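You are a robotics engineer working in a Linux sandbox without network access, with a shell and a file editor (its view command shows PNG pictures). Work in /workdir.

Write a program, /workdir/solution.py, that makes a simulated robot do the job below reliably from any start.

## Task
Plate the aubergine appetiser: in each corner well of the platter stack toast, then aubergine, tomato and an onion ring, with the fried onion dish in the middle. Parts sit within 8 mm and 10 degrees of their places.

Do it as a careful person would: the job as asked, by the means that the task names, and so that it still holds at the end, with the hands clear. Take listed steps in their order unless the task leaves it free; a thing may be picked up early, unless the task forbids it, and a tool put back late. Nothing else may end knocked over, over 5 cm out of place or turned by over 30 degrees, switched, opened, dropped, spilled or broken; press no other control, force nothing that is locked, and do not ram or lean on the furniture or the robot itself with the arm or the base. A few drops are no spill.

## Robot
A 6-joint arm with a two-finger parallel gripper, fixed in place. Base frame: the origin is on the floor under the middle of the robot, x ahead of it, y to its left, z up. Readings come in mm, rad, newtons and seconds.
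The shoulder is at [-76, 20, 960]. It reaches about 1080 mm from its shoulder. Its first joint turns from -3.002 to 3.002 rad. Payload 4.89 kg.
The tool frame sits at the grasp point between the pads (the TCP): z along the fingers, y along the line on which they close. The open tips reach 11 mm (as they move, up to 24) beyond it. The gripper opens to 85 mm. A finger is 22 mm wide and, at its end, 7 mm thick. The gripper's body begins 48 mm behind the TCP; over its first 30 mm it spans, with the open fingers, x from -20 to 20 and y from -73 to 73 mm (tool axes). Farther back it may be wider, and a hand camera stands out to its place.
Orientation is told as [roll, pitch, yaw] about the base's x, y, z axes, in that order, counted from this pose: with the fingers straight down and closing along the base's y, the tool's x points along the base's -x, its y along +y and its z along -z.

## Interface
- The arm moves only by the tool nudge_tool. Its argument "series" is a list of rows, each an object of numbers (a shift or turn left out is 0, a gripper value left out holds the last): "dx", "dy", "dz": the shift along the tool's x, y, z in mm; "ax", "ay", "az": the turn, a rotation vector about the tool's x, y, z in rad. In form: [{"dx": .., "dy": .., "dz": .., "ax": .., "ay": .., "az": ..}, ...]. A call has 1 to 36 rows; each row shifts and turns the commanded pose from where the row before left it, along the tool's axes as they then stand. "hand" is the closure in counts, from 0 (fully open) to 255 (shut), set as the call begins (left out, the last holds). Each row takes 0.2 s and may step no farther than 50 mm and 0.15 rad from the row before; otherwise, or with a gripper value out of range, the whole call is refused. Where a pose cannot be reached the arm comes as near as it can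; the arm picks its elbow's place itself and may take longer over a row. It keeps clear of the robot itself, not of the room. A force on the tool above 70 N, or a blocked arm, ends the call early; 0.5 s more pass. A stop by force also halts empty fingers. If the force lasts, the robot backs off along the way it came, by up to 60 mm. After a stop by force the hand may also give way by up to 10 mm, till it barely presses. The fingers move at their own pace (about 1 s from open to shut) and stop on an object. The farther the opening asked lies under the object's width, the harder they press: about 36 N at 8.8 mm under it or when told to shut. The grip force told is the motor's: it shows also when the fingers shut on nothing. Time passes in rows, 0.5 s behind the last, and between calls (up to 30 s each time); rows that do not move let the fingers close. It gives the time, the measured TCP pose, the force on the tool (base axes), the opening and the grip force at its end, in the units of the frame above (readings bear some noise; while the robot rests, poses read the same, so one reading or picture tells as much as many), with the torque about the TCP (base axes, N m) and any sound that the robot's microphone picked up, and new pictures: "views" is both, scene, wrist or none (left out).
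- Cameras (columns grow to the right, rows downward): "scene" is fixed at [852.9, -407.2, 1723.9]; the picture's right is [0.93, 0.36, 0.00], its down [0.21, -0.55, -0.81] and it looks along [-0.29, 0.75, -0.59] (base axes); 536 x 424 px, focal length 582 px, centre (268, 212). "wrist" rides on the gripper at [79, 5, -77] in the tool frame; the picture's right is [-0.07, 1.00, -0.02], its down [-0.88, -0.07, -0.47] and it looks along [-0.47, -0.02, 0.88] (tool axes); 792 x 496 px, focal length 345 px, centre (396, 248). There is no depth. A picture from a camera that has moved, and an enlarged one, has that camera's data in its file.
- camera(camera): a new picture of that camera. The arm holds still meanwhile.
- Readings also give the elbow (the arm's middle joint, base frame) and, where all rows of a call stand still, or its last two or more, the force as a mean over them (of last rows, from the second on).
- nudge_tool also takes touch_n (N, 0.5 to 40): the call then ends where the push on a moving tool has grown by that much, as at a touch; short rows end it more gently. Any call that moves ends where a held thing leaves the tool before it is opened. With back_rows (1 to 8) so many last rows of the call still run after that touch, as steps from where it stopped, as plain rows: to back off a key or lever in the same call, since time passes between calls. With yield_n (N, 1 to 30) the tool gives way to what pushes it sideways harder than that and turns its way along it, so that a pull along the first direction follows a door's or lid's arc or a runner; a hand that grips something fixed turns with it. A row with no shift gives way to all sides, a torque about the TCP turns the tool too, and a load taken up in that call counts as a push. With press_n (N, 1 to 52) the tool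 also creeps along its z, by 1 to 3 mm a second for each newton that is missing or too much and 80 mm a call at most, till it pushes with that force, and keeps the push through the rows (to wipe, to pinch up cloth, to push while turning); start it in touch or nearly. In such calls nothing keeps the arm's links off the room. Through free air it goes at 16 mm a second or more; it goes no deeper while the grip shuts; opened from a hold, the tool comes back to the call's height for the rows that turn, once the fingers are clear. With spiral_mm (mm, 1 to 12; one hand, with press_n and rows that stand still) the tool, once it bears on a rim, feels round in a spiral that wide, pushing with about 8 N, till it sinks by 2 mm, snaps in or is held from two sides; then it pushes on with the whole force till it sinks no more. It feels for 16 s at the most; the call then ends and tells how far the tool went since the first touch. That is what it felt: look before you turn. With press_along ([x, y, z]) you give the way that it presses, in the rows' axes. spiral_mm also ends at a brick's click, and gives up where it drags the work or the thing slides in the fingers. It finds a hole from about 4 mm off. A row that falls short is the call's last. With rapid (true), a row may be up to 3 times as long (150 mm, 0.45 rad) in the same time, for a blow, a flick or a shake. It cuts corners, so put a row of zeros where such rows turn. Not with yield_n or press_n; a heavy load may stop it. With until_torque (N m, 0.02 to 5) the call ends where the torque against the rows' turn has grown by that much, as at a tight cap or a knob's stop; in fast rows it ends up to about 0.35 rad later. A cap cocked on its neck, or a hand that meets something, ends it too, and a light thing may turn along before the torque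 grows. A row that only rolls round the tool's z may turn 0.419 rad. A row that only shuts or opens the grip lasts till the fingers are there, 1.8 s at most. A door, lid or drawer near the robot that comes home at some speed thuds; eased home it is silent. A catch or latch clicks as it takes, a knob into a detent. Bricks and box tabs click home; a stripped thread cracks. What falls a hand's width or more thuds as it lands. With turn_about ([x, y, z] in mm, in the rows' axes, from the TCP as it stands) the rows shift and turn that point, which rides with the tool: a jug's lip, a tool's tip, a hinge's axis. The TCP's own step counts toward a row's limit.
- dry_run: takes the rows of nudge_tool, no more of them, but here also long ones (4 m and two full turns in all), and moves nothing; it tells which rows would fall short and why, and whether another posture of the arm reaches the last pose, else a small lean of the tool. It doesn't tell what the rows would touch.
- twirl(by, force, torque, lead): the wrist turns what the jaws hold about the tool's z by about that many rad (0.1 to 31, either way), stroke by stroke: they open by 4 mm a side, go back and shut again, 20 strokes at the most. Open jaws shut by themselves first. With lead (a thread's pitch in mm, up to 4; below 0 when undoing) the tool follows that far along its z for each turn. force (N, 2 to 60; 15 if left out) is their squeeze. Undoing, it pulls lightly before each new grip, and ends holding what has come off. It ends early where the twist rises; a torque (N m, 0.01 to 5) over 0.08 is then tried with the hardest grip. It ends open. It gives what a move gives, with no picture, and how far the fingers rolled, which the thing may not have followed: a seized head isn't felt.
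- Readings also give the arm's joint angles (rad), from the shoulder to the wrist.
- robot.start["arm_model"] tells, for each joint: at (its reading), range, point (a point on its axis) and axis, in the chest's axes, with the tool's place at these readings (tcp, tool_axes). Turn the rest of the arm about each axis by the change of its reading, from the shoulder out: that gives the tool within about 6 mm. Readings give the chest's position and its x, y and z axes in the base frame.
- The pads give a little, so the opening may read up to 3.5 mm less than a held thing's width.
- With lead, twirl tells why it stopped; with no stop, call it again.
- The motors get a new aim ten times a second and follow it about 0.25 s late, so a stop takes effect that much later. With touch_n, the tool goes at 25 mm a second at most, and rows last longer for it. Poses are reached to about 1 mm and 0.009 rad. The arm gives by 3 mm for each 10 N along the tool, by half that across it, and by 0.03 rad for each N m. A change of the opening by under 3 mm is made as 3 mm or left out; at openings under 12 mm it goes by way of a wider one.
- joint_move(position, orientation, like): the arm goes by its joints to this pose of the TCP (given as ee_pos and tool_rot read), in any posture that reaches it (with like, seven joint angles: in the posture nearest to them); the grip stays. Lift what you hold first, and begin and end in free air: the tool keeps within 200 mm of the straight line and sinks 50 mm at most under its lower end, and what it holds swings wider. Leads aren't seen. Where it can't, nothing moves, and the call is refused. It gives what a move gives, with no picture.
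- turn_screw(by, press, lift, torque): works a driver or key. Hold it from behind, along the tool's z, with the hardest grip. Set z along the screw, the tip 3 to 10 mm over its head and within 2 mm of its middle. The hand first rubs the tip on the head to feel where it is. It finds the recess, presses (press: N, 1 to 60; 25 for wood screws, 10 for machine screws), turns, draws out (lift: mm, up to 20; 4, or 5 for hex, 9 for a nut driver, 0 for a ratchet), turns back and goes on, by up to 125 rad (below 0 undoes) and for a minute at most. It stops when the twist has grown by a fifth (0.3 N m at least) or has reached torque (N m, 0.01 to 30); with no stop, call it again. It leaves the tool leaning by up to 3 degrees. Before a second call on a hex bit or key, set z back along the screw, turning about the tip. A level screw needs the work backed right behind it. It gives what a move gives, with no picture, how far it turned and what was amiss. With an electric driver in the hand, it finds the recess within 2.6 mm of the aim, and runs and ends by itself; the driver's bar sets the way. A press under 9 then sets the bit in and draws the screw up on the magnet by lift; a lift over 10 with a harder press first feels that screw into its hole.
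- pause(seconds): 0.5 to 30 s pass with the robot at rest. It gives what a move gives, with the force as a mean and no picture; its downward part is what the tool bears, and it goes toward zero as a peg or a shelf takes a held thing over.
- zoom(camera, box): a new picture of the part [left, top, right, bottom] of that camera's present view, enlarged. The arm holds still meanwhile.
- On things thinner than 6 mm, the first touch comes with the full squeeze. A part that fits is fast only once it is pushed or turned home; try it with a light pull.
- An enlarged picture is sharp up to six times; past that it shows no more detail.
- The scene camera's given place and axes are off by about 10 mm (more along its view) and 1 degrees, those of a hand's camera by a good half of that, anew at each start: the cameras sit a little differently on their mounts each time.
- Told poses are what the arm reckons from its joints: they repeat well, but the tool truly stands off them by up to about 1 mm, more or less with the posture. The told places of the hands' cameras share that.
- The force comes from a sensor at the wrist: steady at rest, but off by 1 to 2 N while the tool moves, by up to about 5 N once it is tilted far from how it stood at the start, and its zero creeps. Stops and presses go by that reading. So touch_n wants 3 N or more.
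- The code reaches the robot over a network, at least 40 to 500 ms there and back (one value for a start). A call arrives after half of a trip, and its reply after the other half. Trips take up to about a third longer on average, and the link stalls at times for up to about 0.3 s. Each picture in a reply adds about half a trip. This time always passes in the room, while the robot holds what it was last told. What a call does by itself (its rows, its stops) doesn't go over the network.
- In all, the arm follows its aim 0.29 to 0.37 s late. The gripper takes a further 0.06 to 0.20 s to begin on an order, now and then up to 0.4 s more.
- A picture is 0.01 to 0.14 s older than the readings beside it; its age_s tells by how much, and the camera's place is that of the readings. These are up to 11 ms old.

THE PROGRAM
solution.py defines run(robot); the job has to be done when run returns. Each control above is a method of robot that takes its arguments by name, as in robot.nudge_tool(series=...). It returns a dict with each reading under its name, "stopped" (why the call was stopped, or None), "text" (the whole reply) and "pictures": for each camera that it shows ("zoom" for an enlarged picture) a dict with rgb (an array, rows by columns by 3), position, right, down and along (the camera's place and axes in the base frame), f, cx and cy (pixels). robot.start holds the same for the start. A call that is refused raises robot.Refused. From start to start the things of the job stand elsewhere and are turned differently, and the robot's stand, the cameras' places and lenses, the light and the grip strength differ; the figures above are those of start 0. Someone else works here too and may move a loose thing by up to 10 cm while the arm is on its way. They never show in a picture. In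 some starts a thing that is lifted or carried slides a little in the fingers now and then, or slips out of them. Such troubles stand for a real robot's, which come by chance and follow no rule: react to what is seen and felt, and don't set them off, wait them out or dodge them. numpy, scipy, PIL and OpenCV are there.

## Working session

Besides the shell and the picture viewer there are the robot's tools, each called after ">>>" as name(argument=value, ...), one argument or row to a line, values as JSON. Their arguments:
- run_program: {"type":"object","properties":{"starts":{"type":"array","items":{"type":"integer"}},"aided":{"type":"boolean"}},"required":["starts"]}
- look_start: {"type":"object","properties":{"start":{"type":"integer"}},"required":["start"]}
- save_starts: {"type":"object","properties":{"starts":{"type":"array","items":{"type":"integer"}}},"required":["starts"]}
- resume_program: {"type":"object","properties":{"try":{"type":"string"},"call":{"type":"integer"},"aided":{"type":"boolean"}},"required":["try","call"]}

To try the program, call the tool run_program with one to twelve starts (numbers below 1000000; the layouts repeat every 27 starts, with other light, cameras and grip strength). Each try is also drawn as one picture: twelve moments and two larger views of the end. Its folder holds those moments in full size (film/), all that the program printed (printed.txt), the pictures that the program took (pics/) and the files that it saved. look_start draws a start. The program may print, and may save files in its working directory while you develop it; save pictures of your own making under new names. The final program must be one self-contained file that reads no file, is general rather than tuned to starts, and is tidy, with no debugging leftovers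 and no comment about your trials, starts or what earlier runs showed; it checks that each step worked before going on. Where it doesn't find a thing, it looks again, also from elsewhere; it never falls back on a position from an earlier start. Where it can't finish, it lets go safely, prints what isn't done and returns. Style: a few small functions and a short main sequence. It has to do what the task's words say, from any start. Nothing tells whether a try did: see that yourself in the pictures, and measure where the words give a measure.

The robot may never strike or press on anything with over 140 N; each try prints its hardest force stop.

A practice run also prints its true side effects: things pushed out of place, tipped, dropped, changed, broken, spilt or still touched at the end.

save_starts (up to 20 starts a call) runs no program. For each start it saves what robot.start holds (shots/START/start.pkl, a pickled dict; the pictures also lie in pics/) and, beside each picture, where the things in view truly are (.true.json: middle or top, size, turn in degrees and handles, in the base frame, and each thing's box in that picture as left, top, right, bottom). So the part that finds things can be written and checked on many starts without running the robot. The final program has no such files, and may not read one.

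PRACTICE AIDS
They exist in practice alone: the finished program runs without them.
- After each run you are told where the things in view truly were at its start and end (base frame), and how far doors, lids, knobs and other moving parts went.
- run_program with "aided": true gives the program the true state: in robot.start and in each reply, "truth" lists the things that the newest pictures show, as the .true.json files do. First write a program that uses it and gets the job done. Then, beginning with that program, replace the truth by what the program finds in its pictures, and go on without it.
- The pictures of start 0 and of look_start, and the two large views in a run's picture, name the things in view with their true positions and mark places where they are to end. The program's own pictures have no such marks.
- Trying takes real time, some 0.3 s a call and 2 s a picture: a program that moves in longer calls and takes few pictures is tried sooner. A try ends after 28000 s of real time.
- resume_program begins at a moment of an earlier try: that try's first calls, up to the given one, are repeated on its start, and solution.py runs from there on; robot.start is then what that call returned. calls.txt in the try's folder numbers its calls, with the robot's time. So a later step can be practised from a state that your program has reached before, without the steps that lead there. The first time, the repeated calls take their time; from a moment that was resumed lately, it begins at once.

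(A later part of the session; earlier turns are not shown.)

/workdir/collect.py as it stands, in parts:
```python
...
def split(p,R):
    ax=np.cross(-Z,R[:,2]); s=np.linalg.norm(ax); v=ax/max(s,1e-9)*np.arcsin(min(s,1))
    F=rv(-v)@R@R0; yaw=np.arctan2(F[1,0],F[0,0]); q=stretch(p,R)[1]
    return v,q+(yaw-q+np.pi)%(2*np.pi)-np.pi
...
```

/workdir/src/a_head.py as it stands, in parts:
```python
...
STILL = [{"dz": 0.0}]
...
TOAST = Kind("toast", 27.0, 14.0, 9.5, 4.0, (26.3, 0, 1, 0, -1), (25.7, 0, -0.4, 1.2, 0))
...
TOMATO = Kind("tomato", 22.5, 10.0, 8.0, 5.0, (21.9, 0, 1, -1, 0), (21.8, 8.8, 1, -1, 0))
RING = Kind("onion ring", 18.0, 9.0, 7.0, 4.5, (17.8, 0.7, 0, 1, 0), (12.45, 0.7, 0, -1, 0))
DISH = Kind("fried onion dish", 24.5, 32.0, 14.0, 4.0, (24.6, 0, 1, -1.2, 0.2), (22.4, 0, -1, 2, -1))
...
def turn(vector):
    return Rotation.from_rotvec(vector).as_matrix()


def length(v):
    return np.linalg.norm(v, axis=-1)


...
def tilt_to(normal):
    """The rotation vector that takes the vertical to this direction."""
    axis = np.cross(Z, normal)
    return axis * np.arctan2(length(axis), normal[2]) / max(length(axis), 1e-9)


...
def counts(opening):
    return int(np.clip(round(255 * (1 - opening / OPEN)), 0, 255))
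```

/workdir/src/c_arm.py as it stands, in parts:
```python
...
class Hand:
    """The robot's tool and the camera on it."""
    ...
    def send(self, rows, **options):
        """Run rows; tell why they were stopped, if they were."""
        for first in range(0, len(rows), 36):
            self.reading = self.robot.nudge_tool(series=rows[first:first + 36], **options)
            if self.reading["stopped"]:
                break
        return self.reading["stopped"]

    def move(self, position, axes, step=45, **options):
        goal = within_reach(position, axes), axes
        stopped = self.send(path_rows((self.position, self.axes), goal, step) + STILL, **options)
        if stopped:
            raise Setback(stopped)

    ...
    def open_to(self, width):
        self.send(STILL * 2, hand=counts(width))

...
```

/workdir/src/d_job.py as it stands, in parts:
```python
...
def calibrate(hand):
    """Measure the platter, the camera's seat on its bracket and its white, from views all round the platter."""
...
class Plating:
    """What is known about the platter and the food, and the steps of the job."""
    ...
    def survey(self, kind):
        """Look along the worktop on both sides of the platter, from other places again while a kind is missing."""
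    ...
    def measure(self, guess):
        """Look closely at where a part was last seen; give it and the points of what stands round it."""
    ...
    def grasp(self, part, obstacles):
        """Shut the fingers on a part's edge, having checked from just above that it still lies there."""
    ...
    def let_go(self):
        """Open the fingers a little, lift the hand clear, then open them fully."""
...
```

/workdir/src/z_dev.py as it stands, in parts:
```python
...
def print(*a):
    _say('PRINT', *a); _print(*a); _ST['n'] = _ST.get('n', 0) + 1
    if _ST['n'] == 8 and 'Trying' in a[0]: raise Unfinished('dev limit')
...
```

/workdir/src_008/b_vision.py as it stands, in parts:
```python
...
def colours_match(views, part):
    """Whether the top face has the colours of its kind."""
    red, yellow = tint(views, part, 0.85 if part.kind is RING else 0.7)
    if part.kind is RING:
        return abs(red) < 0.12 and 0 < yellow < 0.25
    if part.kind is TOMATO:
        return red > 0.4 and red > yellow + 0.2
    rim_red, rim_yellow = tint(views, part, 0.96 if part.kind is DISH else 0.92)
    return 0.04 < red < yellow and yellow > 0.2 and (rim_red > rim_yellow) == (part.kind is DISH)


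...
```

View /workdir/pics/m.png

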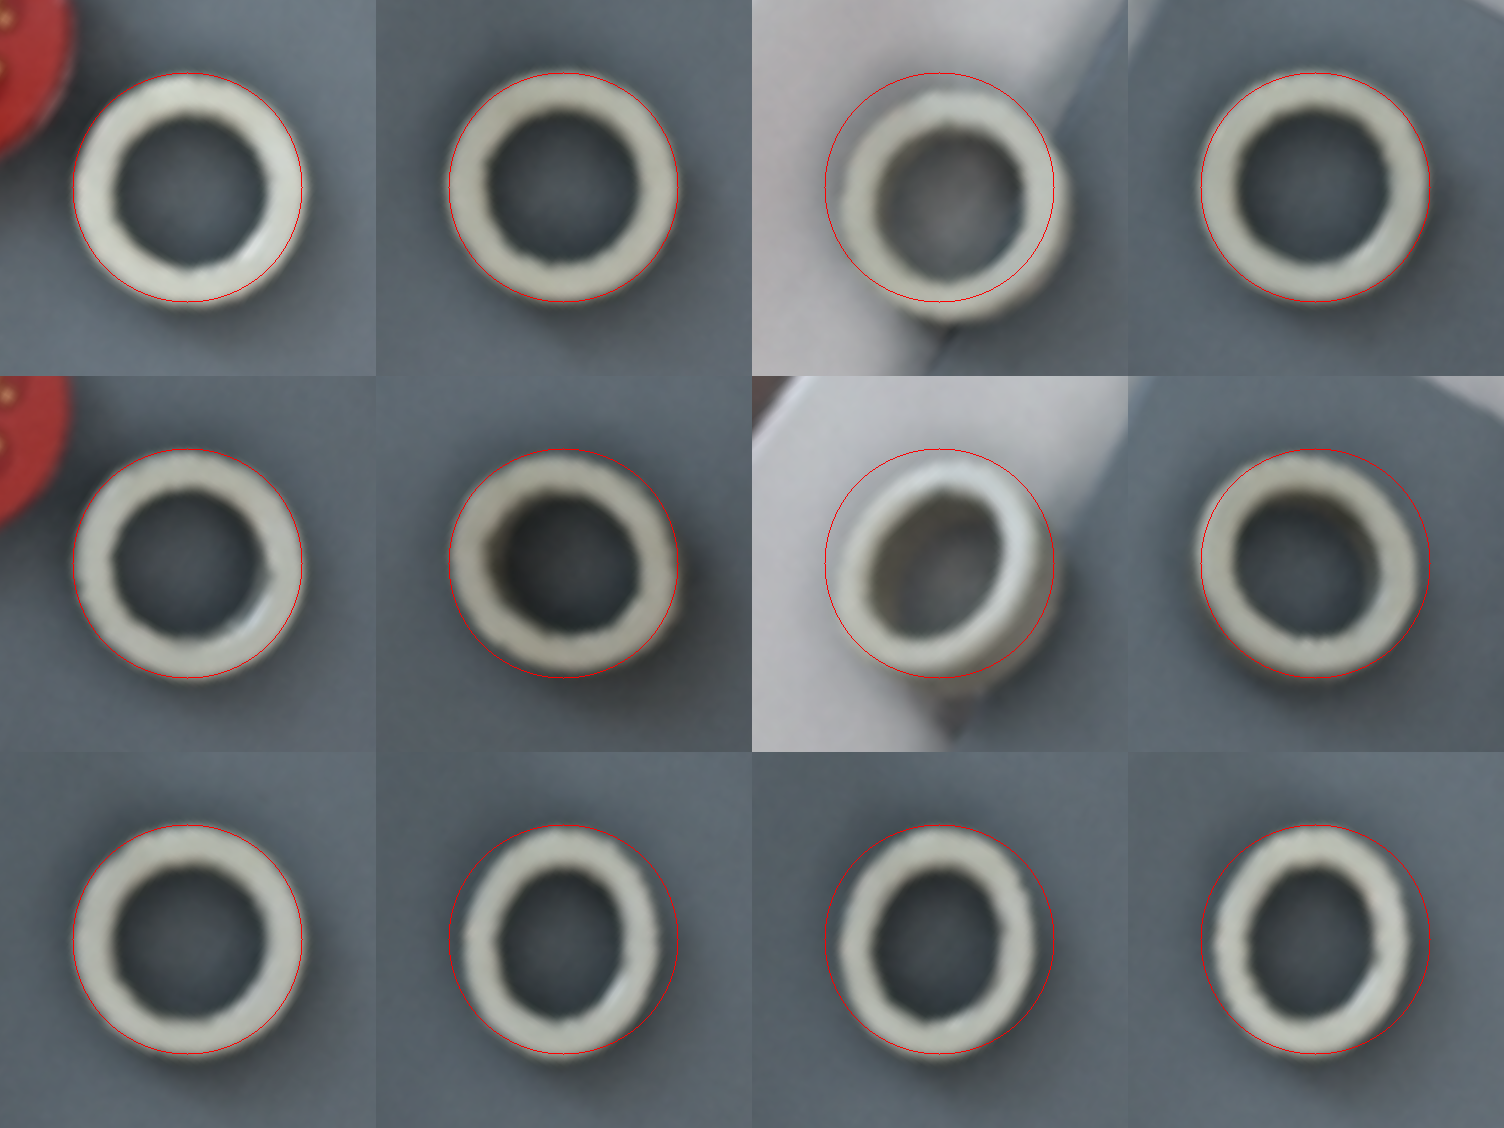

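```bash
cd /workdir && cat > src/x_exp.py <<'E'

def run(robot):
    job = Plating(Hand(robot)); hand = job.hand
    job.platter = calibrate(hand); job.survey(RING)
    rng = np.random.default_rng(1); out = open('exp.txt', 'w')
    hand.squeeze = lambda p: True
    for n, guess in enumerate([p for p in job.stock if p.kind is RING]):
        gap, under = [(10, 4.5), (10, 6), (10, 7.5), (2, 5.5)][n % 4]
        for _ in range(3):
            try:
                part, obstacles = job.measure(guess); job.grasp(part, obstacles); break
            except Setback: job.let_go()
        position, axes = hand.position, hand.axes
        w = 2 * part.radius
        print('\n', part.top.round(), round(w, 1), gap, under, 'tilt', round(float(np.degrees(length(tilt_to(part.normal))))), 'lean', round(float(np.arccos(-axes[2, 2])), 2), file=out)
        for rep in range(50):
            R = turn(part.normal * rng.uniform(-0.25, 0.25))
            hand.move(part.top + R @ (position - part.top) + axes[:, 1] * rng.uniform(-0.8, 0.8), R @ axes)
            if gap < 10: hand.send(STILL, hand=counts(w + gap))
            s = hand.send(STILL * 4, hand=counts(w - under))
            print(f"{hand.opening - w:.1f}/{hand.reading['grip_force']:.0f}{'S' if s else ''}", end=' ', file=out)
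            dead = not s and hand.reading['grip_force'] < 0.4
            hand.open_to(w + 10)
            if dead: break
        job.let_go()
    out.close()
E
cat src/a_head.py src/b_vision.py src/c_arm.py src/d_job.py src/x_exp.py > solution.py
```

```text
(no output)
```

>>> run_program(
  starts=[6,23],
  aided=true,
)

```text
start 6: the program ran to its end; ended at 865 s after 431 calls; force stops 0; side effects: starter onion0 broken; starter onion1 broken; starter onion2 broken; picture: runs/011_start6/film.png
truly, at the start (base frame, mm): square platter middle [563.0, 429.0, 874.0], turned -55.0 degrees; toast round middle [517.0, 600.0, 882.0], turned 99.0 degrees; toast round middle [340.0, 737.0, 882.0], turned -146.0 degrees; toast round middle [448.0, 673.0, 882.0], turned 34.0 degrees; toast round middle [406.0, 546.0, 882.0], turned 44.0 degrees; aubergine slice middle [252.0, 714.0, 879.0], turned -41.0 degrees; aubergine slice middle [307.0, 637.0, 881.0], turned -146.0 degrees; aubergine slice middle [391.0, 626.0, 881.0], turned 31.0 degrees; aubergine slice middle [750.0, 295.0, 881.0], turned -1.0 degrees; tomato slice middle [684.0, 310.0, 880.0], turned 48.0 degrees; tomato slice middle [357.0, 846.0, 880.0], turned 50.0 degrees; tomato slice middle [765.0, 193.0, 880.0], turned 145.0 degrees; tomato slice middle [679.0, 98.0, 880.0], turned -17.0 degrees; onion ring middle [694.0, 192.0, 880.0], turned 80.0 degrees; onion ring middle [746.0, 42.0, 880.0], turned 82.0 degrees; onion ring middle [597.0, 220.0, 877.0], turned 58.0 degrees
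truly, at the end (base frame, mm): square platter middle [563.0, 429.0, 874.0], turned -55.0 degrees; aubergine slice middle [252.0, 714.0, 879.0], turned -41.0 degrees; aubergine slice middle [307.0, 637.0, 881.0], turned -146.0 degrees; aubergine slice middle [751.0, 295.0, 881.0], turned -1.0 degrees; tomato slice middle [686.0, 310.0, 880.0], turned 48.0 degrees; tomato slice middle [357.0, 846.0, 880.0], turned 50.0 degrees; tomato slice middle [766.0, 193.0, 880.0], turned 145.0 degrees; tomato slice middle [680.0, 98.0, 880.0], turned -17.0 degrees; onion ring middle [694.0, 192.0, 880.0], turned 85.0 degrees; onion ring middle [747.0, 41.0, 880.0], turned 88.0 degrees; onion ring middle [596.0, 218.0, 876.0], turned 51.0 degrees; onion ring middle [722.0, 124.0, 880.0], turned 111.0 degrees; fried onion dish middle [817.0, 69.0, 892.0], turned -131.0 degrees; grey cutting mat middle [729.0, 178.0, 871.0], turned -62.0 degrees; onion bowl middle [918.0, 250.0, 901.0], turned -41.0 degrees; tablespoon middle [904.0, -54.0, 876.0], turned 83.0 degrees

start 23: the program ran to its end; ended at 491 s after 258 calls; force stops 0; side effects: starter onion0 broken; starter onion1 broken; starter onion2 broken; starter onion3 broken; picture: runs/011_start23/film.png
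truly, at the start (base frame, mm): square platter middle [261.0, 698.0, 864.0], turned -36.0 degrees; toast round middle [-103.0, 931.0, 873.0], turned -19.0 degrees; toast round middle [16.0, 913.0, 873.0], turned 130.0 degrees; toast round middle [65.0, 867.0, 873.0], turned -22.0 degrees; toast round middle [145.0, 899.0, 873.0], turned -124.0 degrees; aubergine slice middle [-139.0, 826.0, 872.0], turned -121.0 degrees; aubergine slice middle [-31.0, 822.0, 872.0], turned 48.0 degrees; aubergine slice middle [33.0, 796.0, 872.0], turned -42.0 degrees; aubergine slice middle [103.0, 796.0, 872.0], turned -50.0 degrees; tomato slice middle [429.0, 481.0, 867.0], turned 135.0 degrees; tomato slice middle [476.0, 637.0, 871.0], turned 63.0 degrees; tomato slice middle [575.0, 552.0, 871.0], turned 156.0 degrees; tomato slice middle [606.0, 439.0, 871.0], turned 164.0 degrees; onion ring middle [371.0, 621.0, 871.0], turned 85.0 degrees; onion ring middle [463.0, 540.0, 871.0], turned 85.0 degrees; onion ring middle [506.0, 434.0, 869.0], turned -55.0 degrees
truly, at the end (base frame, mm): square platter middle [261.0, 698.0, 864.0], turned -36.0 degrees; toast round middle [-103.0, 931.0, 873.0], turned -19.0 degrees; toast round middle [16.0, 913.0, 873.0], turned 130.0 degrees; toast round middle [65.0, 867.0, 873.0], turned -22.0 degrees; toast round middle [145.0, 899.0, 873.0], turned -124.0 degrees; aubergine slice middle [-139.0, 826.0, 872.0], turned -121.0 degrees; aubergine slice middle [-31.0, 822.0, 872.0], turned 48.0 degrees; aubergine slice middle [33.0, 796.0, 872.0], turned -42.0 degrees; aubergine slice middle [103.0, 796.0, 872.0], turned -50.0 degrees; tomato slice middle [429.0, 481.0, 867.0], turned 135.0 degrees; tomato slice middle [476.0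, 637.0, 871.0], turned 63.0 degrees; tomato slice middle [575.0, 553.0, 871.0], turned 156.0 degrees; tomato slice middle [607.0, 440.0, 871.0], turned 164.0 degrees; onion ring middle [462.0, 540.0, 871.0], turned 81.0 degrees; onion ring middle [503.0, 431.0, 868.0], turned -61.0 degrees; onion ring middle [524.0, 518.0, 871.0], turned -127.0 degrees
```

```bash
cd /workdir && cat runs/011_start*/exp.txt
```

```text
 [371. 621. 875.] 34.8 10 4.5 tilt 0 lean 0.01
-3.4/3 -2.8/7 -3.1/4 -2.8/5 -4.8/0S -4.8/0 
 [505. 433. 873.] 34.8 10 6 tilt 27 lean 0.47
-4.4/5 -5.8/0S -5.8/0 
 [526. 518. 875.] 34.8 10 7.5 tilt 0 lean 0.01
-5.1/10 -4.8/13 -5.1/7 -4.4/12 -5.1/9 -6.1/7 -5.1/11 -4.8/12 -4.8/12 -6.1/6 -4.8/11 -4.4/12 -4.8/14 -4.8/12 -5.1/11 -6.1/5 -4.8/12 -6.1/5 -6.4/5 -4.8/10 -5.1/12 -6.4/4 -5.1/8 -5.1/9 -6.4/4 -5.1/9 -6.4/4 -4.8/9 -5.1/8 -5.1/9 -4.8/9 -5.1/8 -5.1/9 -4.8/9 -4.8/9 -6.1/5 -5.1/8 -6.1/4 -6.4/3 -6.4/4 -5.8/6 -5.8/12 -5.1/13 -4.8/10 -5.8/10 -5.1/12 -6.4/4 -6.4/4 -5.1/10 -6.4/6 
 [463. 541. 875.] 34.8 2 5.5 tilt 1 lean 0.01
-3.4/7 -4.1/8 -5.1/10S -5.1/1 -5.8/0S -6.1/0 
 [745.  42. 886.] 37.2 10 4.5 tilt 1 lean 0.02
-2.6/7 -9.5/14S -4.9/0 
 [693. 192. 886.] 37.2 10 6 tilt 2 lean 0.03
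-3.4/8 -4.5/5 -4.1/9 -4.5/8 -4.1/6 -4.1/10 -4.1/6 -3.8/9 -4.9/5 -3.4/10 -4.9/4 -3.8/8 -4.9/4 -4.5/5 -5.7/0S -4.9/3 -6.0/0 
 [595. 219. 882.] 37.2 10 7.5 tilt 22 lean 0.39
-5.3/9 -5.3/8 -5.3/9 -4.9/13 -4.5/14 -6.0/6 -4.9/13 -4.9/11 -6.4/8 -6.0/6 -4.9/13 -6.4/5 -6.4/5 -4.9/10 -6.0/4 -4.9/11 -6.0/3 -5.7/10 -6.8/7S -6.8/6 -6.4/5 -6.4/4 -6.4/4 -6.4/4 -5.3/10 -6.4/4 -5.3/7 -5.3/9 -5.3/10 -5.7/7 -6.4/5 -6.4/4 -6.4/5 -5.3/7 -6.4/5 -4.9/12 -4.9/11 -7.6/0 
 [721. 124. 886.] 37.2 2 5.5 tilt 2 lean 0.03
-2.6/10 -3.4/7 -3.4/8 -3.8/7 -3.4/10 -3.4/10 -2.6/9 -3.4/11 -4.5/4 -4.1/6 -3.8/9 -4.1/8 -3.4/11 -2.6/9 -3.4/8 -3.4/10 -3.4/8 -4.5/4 -2.6/9 -3.4/11 -3.4/11 -2.6/8 -2.6/8 -3.8/6 -3.8/6 -4.1/9 -3.4/7 -4.9/3 -4.5/4 -3.8/6 -3.4/9 -4.5/7 -4.9/3 -3.8/8 -3.8/10 -4.1/7 -4.5/4 -4.9/3 -3.8/7 -3.4/8 -3.8/7 -3.8/9 -4.5/5 -4.5/4 -4.5/4 -4.5/5 -4.9/3 -3.4/8 -4.1/5 -4.1/4 
```

```bash
cd /workdir && cat > src/x_exp.py <<'E'

def run(robot):
    job = Plating(Hand(robot)); hand = job.hand
    job.platter = calibrate(hand); job.survey(RING)
    rng = np.random.default_rng(1); out = open('exp.txt', 'w')
    hand.squeeze = lambda p: True
    r = robot.dry_run(series=STILL); print({k: str(v)[:60] for k, v in r.items()}, file=out)
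    poll = (lambda: robot.dry_run(series=STILL)) if 'grip_width' in r else (lambda: robot.camera(camera='wrist'))
    rings = [p for p in job.stock if p.kind is RING and p.normal[2] > .99]
    for guess, under in zip(rings, (4.5, 6, 2.5)):
        part, obstacles = job.measure(guess); job.grasp(part, obstacles)
        position, axes = hand.position, hand.axes
        w = 2 * part.radius
        print('\n', part.top.round(), round(w, 1), under, file=out)
        for rep, frm in enumerate((80, 76, 70, 60)):
            hand.open_to(frm)
            s = hand.send([{'dx': 0.3 * (-1) ** rep}], hand=counts(w - under)); t0 = hand.reading['clock']
            R = [hand.reading] + [poll() for _ in range(9)]
            print(s, *[f"{r['clock'] - t0:.1f}:{r['grip_width'] - w:.1f}/{r['grip_force']:.0f}" for r in R], file=out)
        job.let_go()
    out.close()
E
cat src/a_head.py src/b_vision.py src/c_arm.py src/d_job.py src/x_exp.py > solution.py; grep -B2 -A2 'row 1: the held' runs/009_start23/events.txt | cut -c1-200
```

```text
[81|p50] ONEVIEW 1.0 [-0.2  0.2 -0. ] [-1.  -0.3 -0.2] 1.0
[83|p50] FEEL [0.1 0.3 0.8] [0.3, 0.9, 0.6] 0.0
[85|p50] STOPPED stopped in row 1: the held thing left the tool; the commanded pose is now the measured one [0.7, 0.3, 1.2]
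[86|p50] SQUEEZE toast 52.2 50.5 6.4 [0.5, 0.2, 1.3]
[90|p51] ONEVIEW 0.3 [-0.9  0.1 -0. ] [-1.6 -0.7 -0.3] 0.88
```

>>> run_program(
  starts=[23],
  aided=true,
)

```text
start 23: the program crashed; ended at 86 s after 36 calls; force stops 0; side effects: starter onion1 is still touched; picture: runs/012_start23/film.png
truly, at the start (base frame, mm): square platter middle [261.0, 698.0, 864.0], turned -36.0 degrees; toast round middle [-103.0, 931.0, 873.0], turned -19.0 degrees; toast round middle [16.0, 913.0, 873.0], turned 130.0 degrees; toast round middle [65.0, 867.0, 873.0], turned -22.0 degrees; toast round middle [145.0, 899.0, 873.0], turned -124.0 degrees; aubergine slice middle [-139.0, 826.0, 872.0], turned -121.0 degrees; aubergine slice middle [-31.0, 822.0, 872.0], turned 48.0 degrees; aubergine slice middle [33.0, 796.0, 872.0], turned -42.0 degrees; aubergine slice middle [103.0, 796.0, 872.0], turned -50.0 degrees; tomato slice middle [429.0, 481.0, 867.0], turned 135.0 degrees; tomato slice middle [476.0, 637.0, 871.0], turned 63.0 degrees; tomato slice middle [575.0, 552.0, 871.0], turned 156.0 degrees; tomato slice middle [606.0, 439.0, 871.0], turned 164.0 degrees; onion ring middle [371.0, 621.0, 871.0], turned 85.0 degrees; onion ring middle [463.0, 540.0, 871.0], turned 85.0 degrees; onion ring middle [506.0, 434.0, 869.0], turned -55.0 degrees
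truly, at the end (base frame, mm): square platter middle [261.0, 698.0, 864.0], turned -36.0 degrees; toast round middle [-103.0, 931.0, 873.0], turned -19.0 degrees; toast round middle [16.0, 913.0, 873.0], turned 130.0 degrees; toast round middle [65.0, 867.0, 873.0], turned -22.0 degrees; toast round middle [145.0, 899.0, 873.0], turned -124.0 degrees; aubergine slice middle [-139.0, 826.0, 872.0], turned -121.0 degrees; aubergine slice middle [-31.0, 822.0, 872.0], turned 48.0 degrees; aubergine slice middle [33.0, 796.0, 872.0], turned -42.0 degrees; aubergine slice middle [103.0, 796.0, 872.0], turned -50.0 degrees; tomato slice middle [429.0, 481.0, 867.0], turned 135.0 degrees; tomato slice middle [476.0, 637.0, 871.0], turned 63.0 degrees; tomato slice middle [575.0, 552.0, 871.0], turned 156.0 degrees; tomato slice middle [606.0, 439.0, 871.0], turned 164.0 degrees; onion ring middle [463.0, 540.0, 871.0], turned 84.0 degrees; onion ring middle [506.0, 434.0, 869.0], turned -55.0 degrees; onion ring middle [526.0, 518.0, 871.0], turned -123.0 degrees
Traceback (most recent call last):
  File "solution.py", line 931, in run
    print(s, *[f"{r['clock'] - t0:.1f}:{r['grip_width'] - w:.1f}/{r['grip_force']:.0f}" for r in R], file=out)
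                  ~^^^^^^^^^
KeyError: 'clock'
```

```bash
cd /workdir && cat runs/012_start*/exp.txt
```

```text
{'stopped': 'None', 'text': 'every row is in reach', 'every row is in reach': '', 'truth': "[{'name': 'square platter', 'centre': [261.0, 698.0, 864.0],", 'pictures': '{}'}

 [463. 540. 875.] 34.8 4.5
```

```bash
cd /workdir && cat > src/x_exp.py <<'E'

def run(robot):
    job = Plating(Hand(robot)); hand = job.hand
    job.platter = calibrate(hand); job.survey(RING)
    rng = np.random.default_rng(1); out = open('exp.txt', 'w')
    hand.squeeze = lambda p: True
    of = lambda k: [p for p in job.stock if p.kind is k and p.normal[2] > .99]
    for guess, under in zip(of(RING)[:3] + of(TOAST)[:1] + of(TOMATO)[:1] + of(DISH)[:1], (4.5, 6, 3, 4.5, 5, 2)):
        for _ in range(3):
            try:
                part, obstacles = job.measure(guess); job.grasp(part, obstacles); break
            except Setback: job.let_go()
        w = 2 * part.radius
        print('\n', part.kind.name, part.top.round(), round(w, 1), under, file=out)
        for rep, (frm, n) in enumerate(((85, 1), (80, 1), (75, 1), (70, 1), (65, 1), (60, 1), (w + 10, 1), (w + 10, 2), (w + 10, 3), (w + 10, 5))):
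            hand.open_to(frm); t0 = hand.reading['clock']
            hand.send([{'dx': 0.3 * (-1) ** (rep + k)} for k in range(n)], hand=counts(w - under))
            R = [hand.reading] + [robot.pause(seconds=t) for t in (0.5, 0.5, 0.5, 2, 5)]
            print(round(frm), n, f"{R[0]['clock'] - t0:.1f}s", *[f"{r['grip_width'] - w:5.1f}/{r['grip_force']:4.1f}{'S' if r['stopped'] else ' '}" for r in R], file=out)
            if R[-1]['grip_force'] < .3: break
        hand.open_to(w + 10); job.let_go()
    out.close()
E
cat src/a_head.py src/b_vision.py src/c_arm.py src/d_job.py src/x_exp.py > solution.py
```

```text
(no output)
```

>>> run_program(
  starts=[23],
  aided=true,
)

```text
start 23: the program ran to its end; ended at 883 s after 398 calls; force stops 0; side effects: starter tomato1 broken; starter onion1 broken; starter onion3 broken; picture: runs/013_start23/film.png
truly, at the start (base frame, mm): square platter middle [261.0, 698.0, 864.0], turned -36.0 degrees; toast round middle [-103.0, 931.0, 873.0], turned -19.0 degrees; toast round middle [16.0, 913.0, 873.0], turned 130.0 degrees; toast round middle [65.0, 867.0, 873.0], turned -22.0 degrees; toast round middle [145.0, 899.0, 873.0], turned -124.0 degrees; aubergine slice middle [-139.0, 826.0, 872.0], turned -121.0 degrees; aubergine slice middle [-31.0, 822.0, 872.0], turned 48.0 degrees; aubergine slice middle [33.0, 796.0, 872.0], turned -42.0 degrees; aubergine slice middle [103.0, 796.0, 872.0], turned -50.0 degrees; tomato slice middle [429.0, 481.0, 867.0], turned 135.0 degrees; tomato slice middle [476.0, 637.0, 871.0], turned 63.0 degrees; tomato slice middle [575.0, 552.0, 871.0], turned 156.0 degrees; tomato slice middle [606.0, 439.0, 871.0], turned 164.0 degrees; onion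 ring middle [371.0, 621.0, 871.0], turned 85.0 degrees; onion ring middle [463.0, 540.0, 871.0], turned 85.0 degrees; onion ring middle [506.0, 434.0, 869.0], turned -55.0 degrees
truly, at the end (base frame, mm): square platter middle [261.0, 698.0, 864.0], turned -36.0 degrees; toast round middle [-103.0, 931.0, 873.0], turned -19.0 degrees; toast round middle [16.0, 913.0, 873.0], turned 130.0 degrees; toast round middle [64.0, 867.0, 873.0], turned -22.0 degrees; toast round middle [145.0, 899.0, 873.0], turned -124.0 degrees; aubergine slice middle [-140.0, 824.0, 871.0], turned -121.0 degrees; aubergine slice middle [-31.0, 822.0, 872.0], turned 48.0 degrees; aubergine slice middle [33.0, 796.0, 872.0], turned -42.0 degrees; aubergine slice middle [103.0, 795.0, 872.0], turned -50.0 degrees; tomato slice middle [476.0, 638.0, 871.0], turned 64.0 degrees; tomato slice middle [575.0, 552.0, 871.0], turned 156.0 degrees; tomato slice middle [606.0, 439.0, 871.0], turned 164.0 degrees; onion ring middle [371.0, 621.0, 871.0], turned 83.0 degrees; onion ring middle [506.0, 432.0, 869.0], turned -55.0 degrees; onion ring middle [525.0, 518.0, 871.0], turned -120.0 degrees; fried onion dish middle [589.0, 380.0, 873.0], turned -62.0 degrees
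```

```bash
cd /workdir && cat runs/013_start*/exp.txt
```

```text
 onion ring [526. 518. 875.] 34.8 4.5
85 1 1.8s  -3.4/ 3.5   -3.4/ 2.6   -3.4/ 4.0   -3.4/ 3.7   -3.4/ 4.1   -3.4/ 3.4 
80 1 1.5s  -3.4/ 2.8   -3.4/ 3.2   -3.4/ 3.1   -3.4/ 3.4   -3.4/ 2.7   -3.4/ 3.2 
75 1 2.1s  -4.4/ 0.0S  -4.4/ 0.1   -4.4/ 0.0   -4.4/ 0.0   -4.4/ 0.0   -4.4/ 0.1 

 onion ring [371. 621. 875.] 34.8 6
85 1 1.7s  -4.8/ 6.8   -4.8/ 6.2   -4.8/ 6.4   -4.8/ 5.9   -4.8/ 6.8   -4.8/ 6.5 
80 1 1.7s  -4.8/ 7.1   -4.8/ 7.2   -4.8/ 6.6   -4.8/ 6.9   -4.8/ 7.3   -4.8/ 7.5 
75 1 2.0s  -4.8/ 8.2   -4.8/ 7.6   -4.8/ 8.0   -4.8/ 8.1   -4.8/ 8.6   -4.8/ 7.9 
70 1 1.7s  -4.4/ 5.6   -4.4/ 5.4   -4.4/ 6.0   -4.4/ 5.7   -4.4/ 5.7   -4.4/ 5.6 
65 1 2.4s  -5.1/ 4.3   -5.1/ 3.7   -5.1/ 3.8   -5.1/ 2.8   -5.1/ 2.9   -5.1/ 3.9 
60 1 1.4s  -5.1/ 4.0   -5.1/ 3.6   -5.1/ 4.0   -5.1/ 4.3   -5.1/ 3.9   -5.1/ 3.8 
45 1 1.3s  -5.1/ 3.8   -5.1/ 4.2   -5.1/ 4.0   -5.1/ 4.2   -5.1/ 4.0   -5.1/ 4.0 
45 2 1.5s  -5.1/ 4.4   -5.1/ 4.0   -5.1/ 3.9   -5.1/ 3.9   -5.1/ 4.4   -5.1/ 4.5 
45 3 1.7s  -5.1/ 3.9   -5.1/ 4.2   -5.1/ 3.9   -5.1/ 4.0   -5.1/ 4.2   -5.1/ 4.7 
45 5 2.2s  -5.1/ 4.6   -5.1/ 4.3   -5.1/ 4.3   -5.1/ 3.9   -5.1/ 4.2   -5.1/ 4.1 

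 onion ring [462. 540. 875.] 34.8 3
85 1 1.7s  -2.5/ 3.3   -2.5/ 3.6   -2.5/ 3.5   -2.5/ 3.6   -2.5/ 3.5   -2.5/ 3.2 
80 1 2.2s  -3.1/ 0.2S  -3.1/ 0.1   -3.1/ 0.1   -3.1/ 0.0   -3.1/ 0.1   -3.1/ 0.0 

 toast [ 64. 867. 880.] 52.2 4.5
85 1 1.7s  -1.7/10.3   -1.7/10.1   -1.7/10.5   -1.7/10.5   -1.7/10.4   -1.7/10.4 
80 1 1.4s  -1.7/ 9.0   -1.7/ 9.3   -1.7/ 9.3   -1.7/ 9.2   -1.7/ 9.4   -1.7/ 9.0 
75 1 1.5s  -1.7/ 9.1   -1.7/ 8.9   -1.7/ 9.4   -1.7/ 9.0   -1.7/ 9.0   -1.7/ 8.9 
70 1 1.3s  -1.7/ 8.3   -1.7/ 9.4   -1.7/ 9.1   -1.7/ 8.7   -1.7/ 8.9   -1.7/ 8.6 
65 1 1.3s  -1.7/ 8.8   -1.7/ 9.1   -1.7/ 8.4   -1.7/ 8.8   -1.7/ 8.9   -1.7/ 8.7 
60 1 1.3s  -1.7/ 8.7   -1.7/ 8.8   -1.7/ 8.9   -1.7/ 8.2   -1.7/ 8.2   -1.7/ 8.8 
62 1 1.3s  -1.7/ 8.3   -1.7/ 8.7   -1.7/ 8.9   -1.7/ 8.5   -1.7/ 8.4   -1.7/ 8.3 
62 2 1.5s  -1.7/ 8.8   -1.7/ 8.5   -1.7/ 8.6   -1.7/ 8.4   -1.7/ 8.7   -1.7/ 8.5 
62 3 1.7s  -1.7/ 8.3   -1.7/ 8.9   -1.7/ 9.5   -1.7/ 8.0   -1.7/ 9.1   -1.7/ 8.9 
62 5 2.2s  -1.7/ 8.5   -1.7/ 8.6   -1.7/ 8.1   -1.7/ 8.2   -1.7/ 9.0   -1.7/ 8.0 

 tomato [476. 638. 876.] 43.5 5
85 1 2.6s -11.5/10.2   -3.9/ 0.5   -3.9/ 0.4   -3.9/ 0.4   -3.9/ 0.2   -3.9/ 1.1 
80 1 1.7s  -6.2/ 1.4   -6.2/ 1.2   -6.2/ 1.7   -6.2/ 1.9   -6.2/ 1.5   -6.2/ 1.5 
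75 1 2.1s  -4.2/ 0.1S  -4.2/ 0.3   -4.2/ 0.3   -4.2/ 0.8   -4.2/ 0.5   -4.2/ 0.4 
70 1 1.8s  -5.9/ 1.6   -5.9/ 1.8   -5.9/ 1.4   -5.9/ 1.9   -5.9/ 0.9   -5.9/ 1.3 
65 1 1.8s  -6.2/ 2.0   -5.9/ 1.9   -5.9/ 1.7   -5.9/ 1.7   -5.9/ 1.4   -5.9/ 1.8 
60 1 1.8s  -4.6/ 0.0S  -4.6/ 0.0   -4.6/ 0.4   -4.6/ 0.2   -4.6/ 0.8   -4.6/ 1.1 
54 1 1.4s  -4.6/ 0.8   -4.2/ 0.5   -4.6/ 0.6   -4.2/ 0.5   -4.6/ 0.2   -4.6/ 0.8 
54 2 1.4s  -6.2/ 1.7   -6.2/ 1.7   -6.2/ 1.8   -6.2/ 1.4   -6.2/ 1.6   -6.2/ 1.4 
54 3 1.8s  -5.9/ 3.9S  -6.2/ 1.2   -6.2/ 1.8   -6.2/ 1.9   -6.2/ 1.4   -6.2/ 1.9 
54 5 2.3s  -6.2/ 1.1   -6.2/ 1.4   -6.2/ 2.1   -6.2/ 1.3   -6.2/ 2.1   -6.2/ 1.6 

 fried onion dish [589. 381. 889.] 47.4 2
85 1 2.2s   0.5/21.3    0.5/21.4    0.5/21.6    0.5/20.9    0.5/21.0    0.5/20.6 
80 1 1.9s   0.5/19.4    0.5/20.0    0.5/20.3    0.5/20.4    0.5/19.7    0.5/20.2 
75 1 1.9s   0.5/20.7    0.5/21.0    0.5/20.9    0.5/20.7    0.5/21.1    0.5/21.3 
70 1 1.7s   0.5/16.8    0.5/16.4    0.5/16.9    0.5/16.8    0.5/16.5    0.5/16.9 
65 1 1.5s   0.5/20.9    0.5/20.9    0.5/20.3    0.5/21.2    0.5/20.3    0.5/20.4 
60 1 1.5s   0.5/17.0    0.5/16.5    0.5/16.5    0.5/16.8    0.5/16.8    0.5/17.0 
57 1 1.5s   0.5/20.8    0.5/20.3    0.5/20.8    0.5/20.3    0.5/20.7    0.5/21.2 
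57 2 1.7s   0.5/20.5    0.5/20.5    0.5/20.6    0.5/21.0    0.5/20.2    0.5/20.7 
57 3 1.9s   0.5/16.4    0.5/16.6    0.5/16.5    0.5/17.2    0.5/16.2    0.5/16.5 
57 5 2.0s   0.5/16.8    0.5/16.3    0.5/16.3    0.5/15.9    0.5/16.7    0.5/16.5 
```

```bash
cd /workdir && cat > src/x_exp.py <<'E'

def run(robot):
    job = Plating(Hand(robot)); hand = job.hand
    job.platter = calibrate(hand); job.survey(RING)
    rng = np.random.default_rng(1); out = open('exp.txt', 'w')
    hand.squeeze = lambda p: True
    of = lambda k: [p for p in job.stock if p.kind is k and p.normal[2] > .99]
    fmt = lambda r: f"{r['grip_width'] - w:.1f}/{r['grip_force']:.1f}{'S' if r['stopped'] else ''}"
    for guess, how in zip(of(RING)[:3] + of(TOMATO)[:2], 'tcctc'):
        for _ in range(3):
            try:
                part, obstacles = job.measure(guess); job.grasp(part, obstacles); break
            except Setback: job.let_go()
        w = 2 * part.radius; position, axes = hand.position, hand.axes
        print('\n', part.kind.name, part.top.round(), round(w, 1), how, file=out)
        for rep in range(20 if how == 't' else 6):
            hand.move(position + axes[:, 1] * rng.uniform(-0.6, 0.6), axes); t0 = hand.reading['clock']
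            if how == 't':
                try: hand.reading = robot.twirl(by=-0.12, force=3, lead=-0.1)
                except robot.Refused as e: print(e, file=out); break
                if rep == 0: print(hand.reading['text'].split('chest axes')[-1], file=out)
                print(fmt(hand.reading), f"dz{hand.position[2] - position[2]:.1f} {hand.reading['clock'] - t0:.1f}s", end=' | ', file=out)
            else:
                for k in range(8):
                    hand.send(STILL, hand=counts(w) + 2 * k); print(fmt(hand.reading), end=' ', file=out)
                    if hand.reading['grip_force'] > 0.9: break
                    hand.send(STILL, hand=counts(w) + 2 * k - 10)
                hand.move(hand.position + 5 * Z, axes); print('up', fmt(hand.reading), file=out)
                hand.move(position, axes)
            hand.open_to(w + 10)
        job.let_go()
    out.close()
_m = Hand.move
def _mv(s, *a, **k):
    with suppress(Setback): _m(s, *a, **k)
Hand.move = _mv
E
cat src/a_head.py src/b_vision.py src/c_arm.py src/d_job.py src/x_exp.py > solution.py
```

```text
(no output)
```

>>> run_program(
  starts=[23],
  aided=true,
)

```text
start 23: the program ran to its end; ended at 812 s after 379 calls; force stops 0; side effects: starter tomato1 broken; starter onion3 broken; picture: runs/014_start23/film.png
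truly, at the start (base frame, mm): square platter middle [261.0, 698.0, 864.0], turned -36.0 degrees; toast round middle [-103.0, 931.0, 873.0], turned -19.0 degrees; toast round middle [16.0, 913.0, 873.0], turned 130.0 degrees; toast round middle [65.0, 867.0, 873.0], turned -22.0 degrees; toast round middle [145.0, 899.0, 873.0], turned -124.0 degrees; aubergine slice middle [-139.0, 826.0, 872.0], turned -121.0 degrees; aubergine slice middle [-31.0, 822.0, 872.0], turned 48.0 degrees; aubergine slice middle [33.0, 796.0, 872.0], turned -42.0 degrees; aubergine slice middle [103.0, 796.0, 872.0], turned -50.0 degrees; tomato slice middle [429.0, 481.0, 867.0], turned 135.0 degrees; tomato slice middle [476.0, 637.0, 871.0], turned 63.0 degrees; tomato slice middle [575.0, 552.0, 871.0], turned 156.0 degrees; tomato slice middle [606.0, 439.0, 871.0], turned 164.0 degrees; onion ring middle [371.0, 621.0, 871.0], turned 85.0 degrees; onion ring middle [463.0, 540.0, 871.0], turned 85.0 degrees; onion ring middle [506.0, 434.0, 869.0], turned -55.0 degrees
truly, at the end (base frame, mm): square platter middle [261.0, 698.0, 864.0], turned -36.0 degrees; toast round middle [-103.0, 931.0, 873.0], turned -19.0 degrees; toast round middle [16.0, 913.0, 873.0], turned 130.0 degrees; toast round middle [65.0, 867.0, 873.0], turned -22.0 degrees; toast round middle [145.0, 899.0, 873.0], turned -124.0 degrees; aubergine slice middle [-139.0, 826.0, 872.0], turned -121.0 degrees; aubergine slice middle [-31.0, 822.0, 872.0], turned 48.0 degrees; aubergine slice middle [33.0, 796.0, 872.0], turned -42.0 degrees; aubergine slice middle [103.0, 796.0, 872.0], turned -50.0 degrees; tomato slice middle [427.0, 478.0, 867.0], turned 133.0 degrees; tomato slice middle [472.0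, 634.0, 871.0], turned 79.0 degrees; tomato slice middle [574.0, 552.0, 871.0], turned 158.0 degrees; tomato slice middle [606.0, 439.0, 871.0], turned 164.0 degrees; onion ring middle [462.0, 540.0, 871.0], turned 80.0 degrees; onion ring middle [502.0, 426.0, 867.0], turned -61.0 degrees; onion ring middle [525.0, 518.0, 871.0], turned -113.0 degrees
```

```bash
cd /workdir && cat runs/014_start*/exp.txt
```

```text
 onion ring [526. 518. 875.] 34.8 t
: [[1.0, 0.0, 0.0], [0.0, 1.0, 0.0], [0.0, 0.0, 1.0]]
fingers rolled: -0.122
strokes: 1
-12.4/0.0 dz0.8 5.7s | -12.4/0.1 dz0.4 5.3s | -12.4/0.1 dz0.0 5.4s | -12.4/0.0 dz0.1 5.7s | -12.4/0.0 dz0.4 5.7s | -12.4/0.0 dz0.1 5.7s | -12.4/0.1 dz0.0 5.6s | -12.4/0.0 dz0.1 5.7s | -12.4/0.1 dz0.4 5.7s | -12.4/0.0 dz-0.3 5.7s | -12.4/0.0 dz-0.1 5.7s | -12.4/0.0 dz0.1 5.6s | -12.4/0.1 dz0.0 5.7s | -12.4/0.1 dz0.1 5.6s | -12.4/0.0 dz0.2 5.7s | -12.4/0.0 dz0.0 5.7s | -12.4/0.1 dz-0.1 5.4s | -12.4/0.0 dz0.0 5.7s | -12.4/0.0 dz0.2 5.6s | -12.4/0.1 dz0.2 5.4s | 
 onion ring [462. 540. 875.] 34.8 c
-0.5/0.0 -0.5/0.1 -1.1/1.1 up -1.1/1.1
-0.5/0.1 -0.5/0.0 -1.1/0.7 -1.5/1.4 up -1.5/0.9
0.5/0.0 -0.8/0.0 -1.5/0.4 -2.1/1.9 up -2.1/1.9
-0.2/0.1 -1.1/0.1 -1.1/0.1 -1.5/0.5 -2.1/2.2 up -2.1/2.1
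-0.5/0.0 -0.5/0.0 -1.1/0.1 -2.1/0.7 -2.5/2.4 up -2.5/1.7
0.5/0.0 -0.5/0.0 -1.5/0.0 -2.1/1.1 up -2.1/1.0

 onion ring [371. 620. 875.] 34.8 c
-0.5/0.1 -0.5/0.1 -1.1/0.9 -1.5/1.8 up -1.5/1.5
0.5/0.0 -0.8/0.1 -1.1/0.9 -1.5/2.2 up -1.5/2.6
-0.2/0.1 -0.8/0.3 -1.1/1.4 up -1.5/1.2
-0.5/0.1 -0.5/0.0 -1.1/1.0 up -1.1/1.1
-0.5/0.1 -0.5/0.0 -1.1/0.8 -1.5/1.2 up -1.5/1.6
0.5/0.2 -0.8/0.0 -1.5/1.7 up -1.5/0.8

 tomato [476. 636. 876.] 43.5 t
: [[1.0, 0.0, 0.0], [0.0, 1.0, 0.0], [0.0, 0.0, 1.0]]
fingers rolled: -0.122
strokes: 1
-19.1/0.0 dz1.3 5.9s | -19.1/0.2 dz0.9 5.7s | -19.4/0.1 dz0.6 5.9s | -20.7/0.0 dz0.5 6.0s | -19.4/0.0 dz0.3 5.6s | -20.7/0.1 dz0.4 6.0s | -19.4/0.1 dz0.2 6.1s | -19.4/0.1 dz0.6 5.6s | -20.7/0.0 dz0.5 5.7s | -20.7/0.0 dz0.4 5.9s | -19.4/0.0 dz0.2 5.7s | -19.4/0.1 dz0.5 5.7s | -20.7/0.1 dz0.5 5.9s | -19.4/0.1 dz0.5 6.0s | -20.7/0.0 dz0.5 5.7s | -19.4/0.1 dz0.6 5.7s | -19.4/0.1 dz0.6 5.7s | -19.4/0.1 dz-0.1 5.7s | -19.4/0.0 dz0.5 5.9s | -20.7/0.1 dz0.5 5.4s | 
 tomato [575. 552. 876.] 43.5 c
0.4/0.2 -0.3/0.6 -1.3/0.6 -1.6/0.3S -2.3/1.3 up -2.3/0.6
0.4/0.0 -0.3/0.2 -1.3/0.8 -1.9/0.8 -2.3/1.1 up -2.6/1.3
0.4/0.1 -0.3/0.7 -1.3/1.2 up -1.3/1.1
-0.3/0.0 -0.3/0.0 -0.6/1.1 up -0.6/0.3
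0.1/0.1 0.1/0.0 -0.6/1.0 up -0.6/0.7
0.1/0.2 -0.6/0.5 -0.3/0.5 -3.2/2.2 up -3.2/1.2
```

```bash
cd /workdir && sed -i 's/return red > 0.4 and red > yellow + 0.2/return red > 0.5 and red > 0.7 * yellow/' src/b_vision.py && cat > src/x_exp.py <<'E'

def run(robot):
    job = Plating(Hand(robot)); hand = job.hand
    job.platter = calibrate(hand); job.survey(RING)
    rng = np.random.default_rng(1); out = open('exp.txt', 'w', buffering=1)
    hand.squeeze = lambda p: True
    of = lambda k: [p for p in job.stock if p.kind is k][:4]
    fmt = lambda r: f"{r['grip_width'] - w:.1f}/{r['grip_force']:.1f}{'S' if r['stopped'] else ''}"
    for guess, under in [(p, 0) for p in of(RING)] + list(zip(of(TOMATO), (1.7, 2.5, 3.3, 4.2))):
        for _ in range(3):
            try:
                part, obstacles = job.measure(guess); job.grasp(part, obstacles); break
            except Setback: job.let_go()
        w = 2 * part.radius; position, axes = hand.position, hand.axes
        print('#', part.kind.name[:5], part.top.round(), round(w, 1), under, file=out)
        for rep in range(36 if under else 15):
            R = turn(part.normal * rng.uniform(-0.25, 0.25))
            hand.move(part.top + R @ (position - part.top) + axes[:, 1] * rng.uniform(-0.6, 0.6), R @ axes, hand=counts(w + 10))
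            if under:
                hand.send(STILL * 2, hand=counts(w - under)); print(fmt(hand.reading), file=out)
            else:
                for k in range(1, 7):
                    hand.send(STILL, hand=counts(w) + 2 * k); print(fmt(hand.reading), end=' ', file=out)
                    if hand.reading['grip_force'] > 0.9: break
                    hand.send(STILL, hand=counts(w) + 2 * k - 10)
                print(file=out)
                if k == 6: break
            hand.send(STILL, hand=counts(w + 10))
        hand.open_to(w + 10); job.let_go()
    out.close()
_m = Hand.move
def _mv(s, *a, **k):
    with suppress(Setback): _m(s, *a, **k)
Hand.move = _mv
E
cat src/a_head.py src/b_vision.py src/c_arm.py src/d_job.py src/x_exp.py > solution.py
```

```text
(no output)
```

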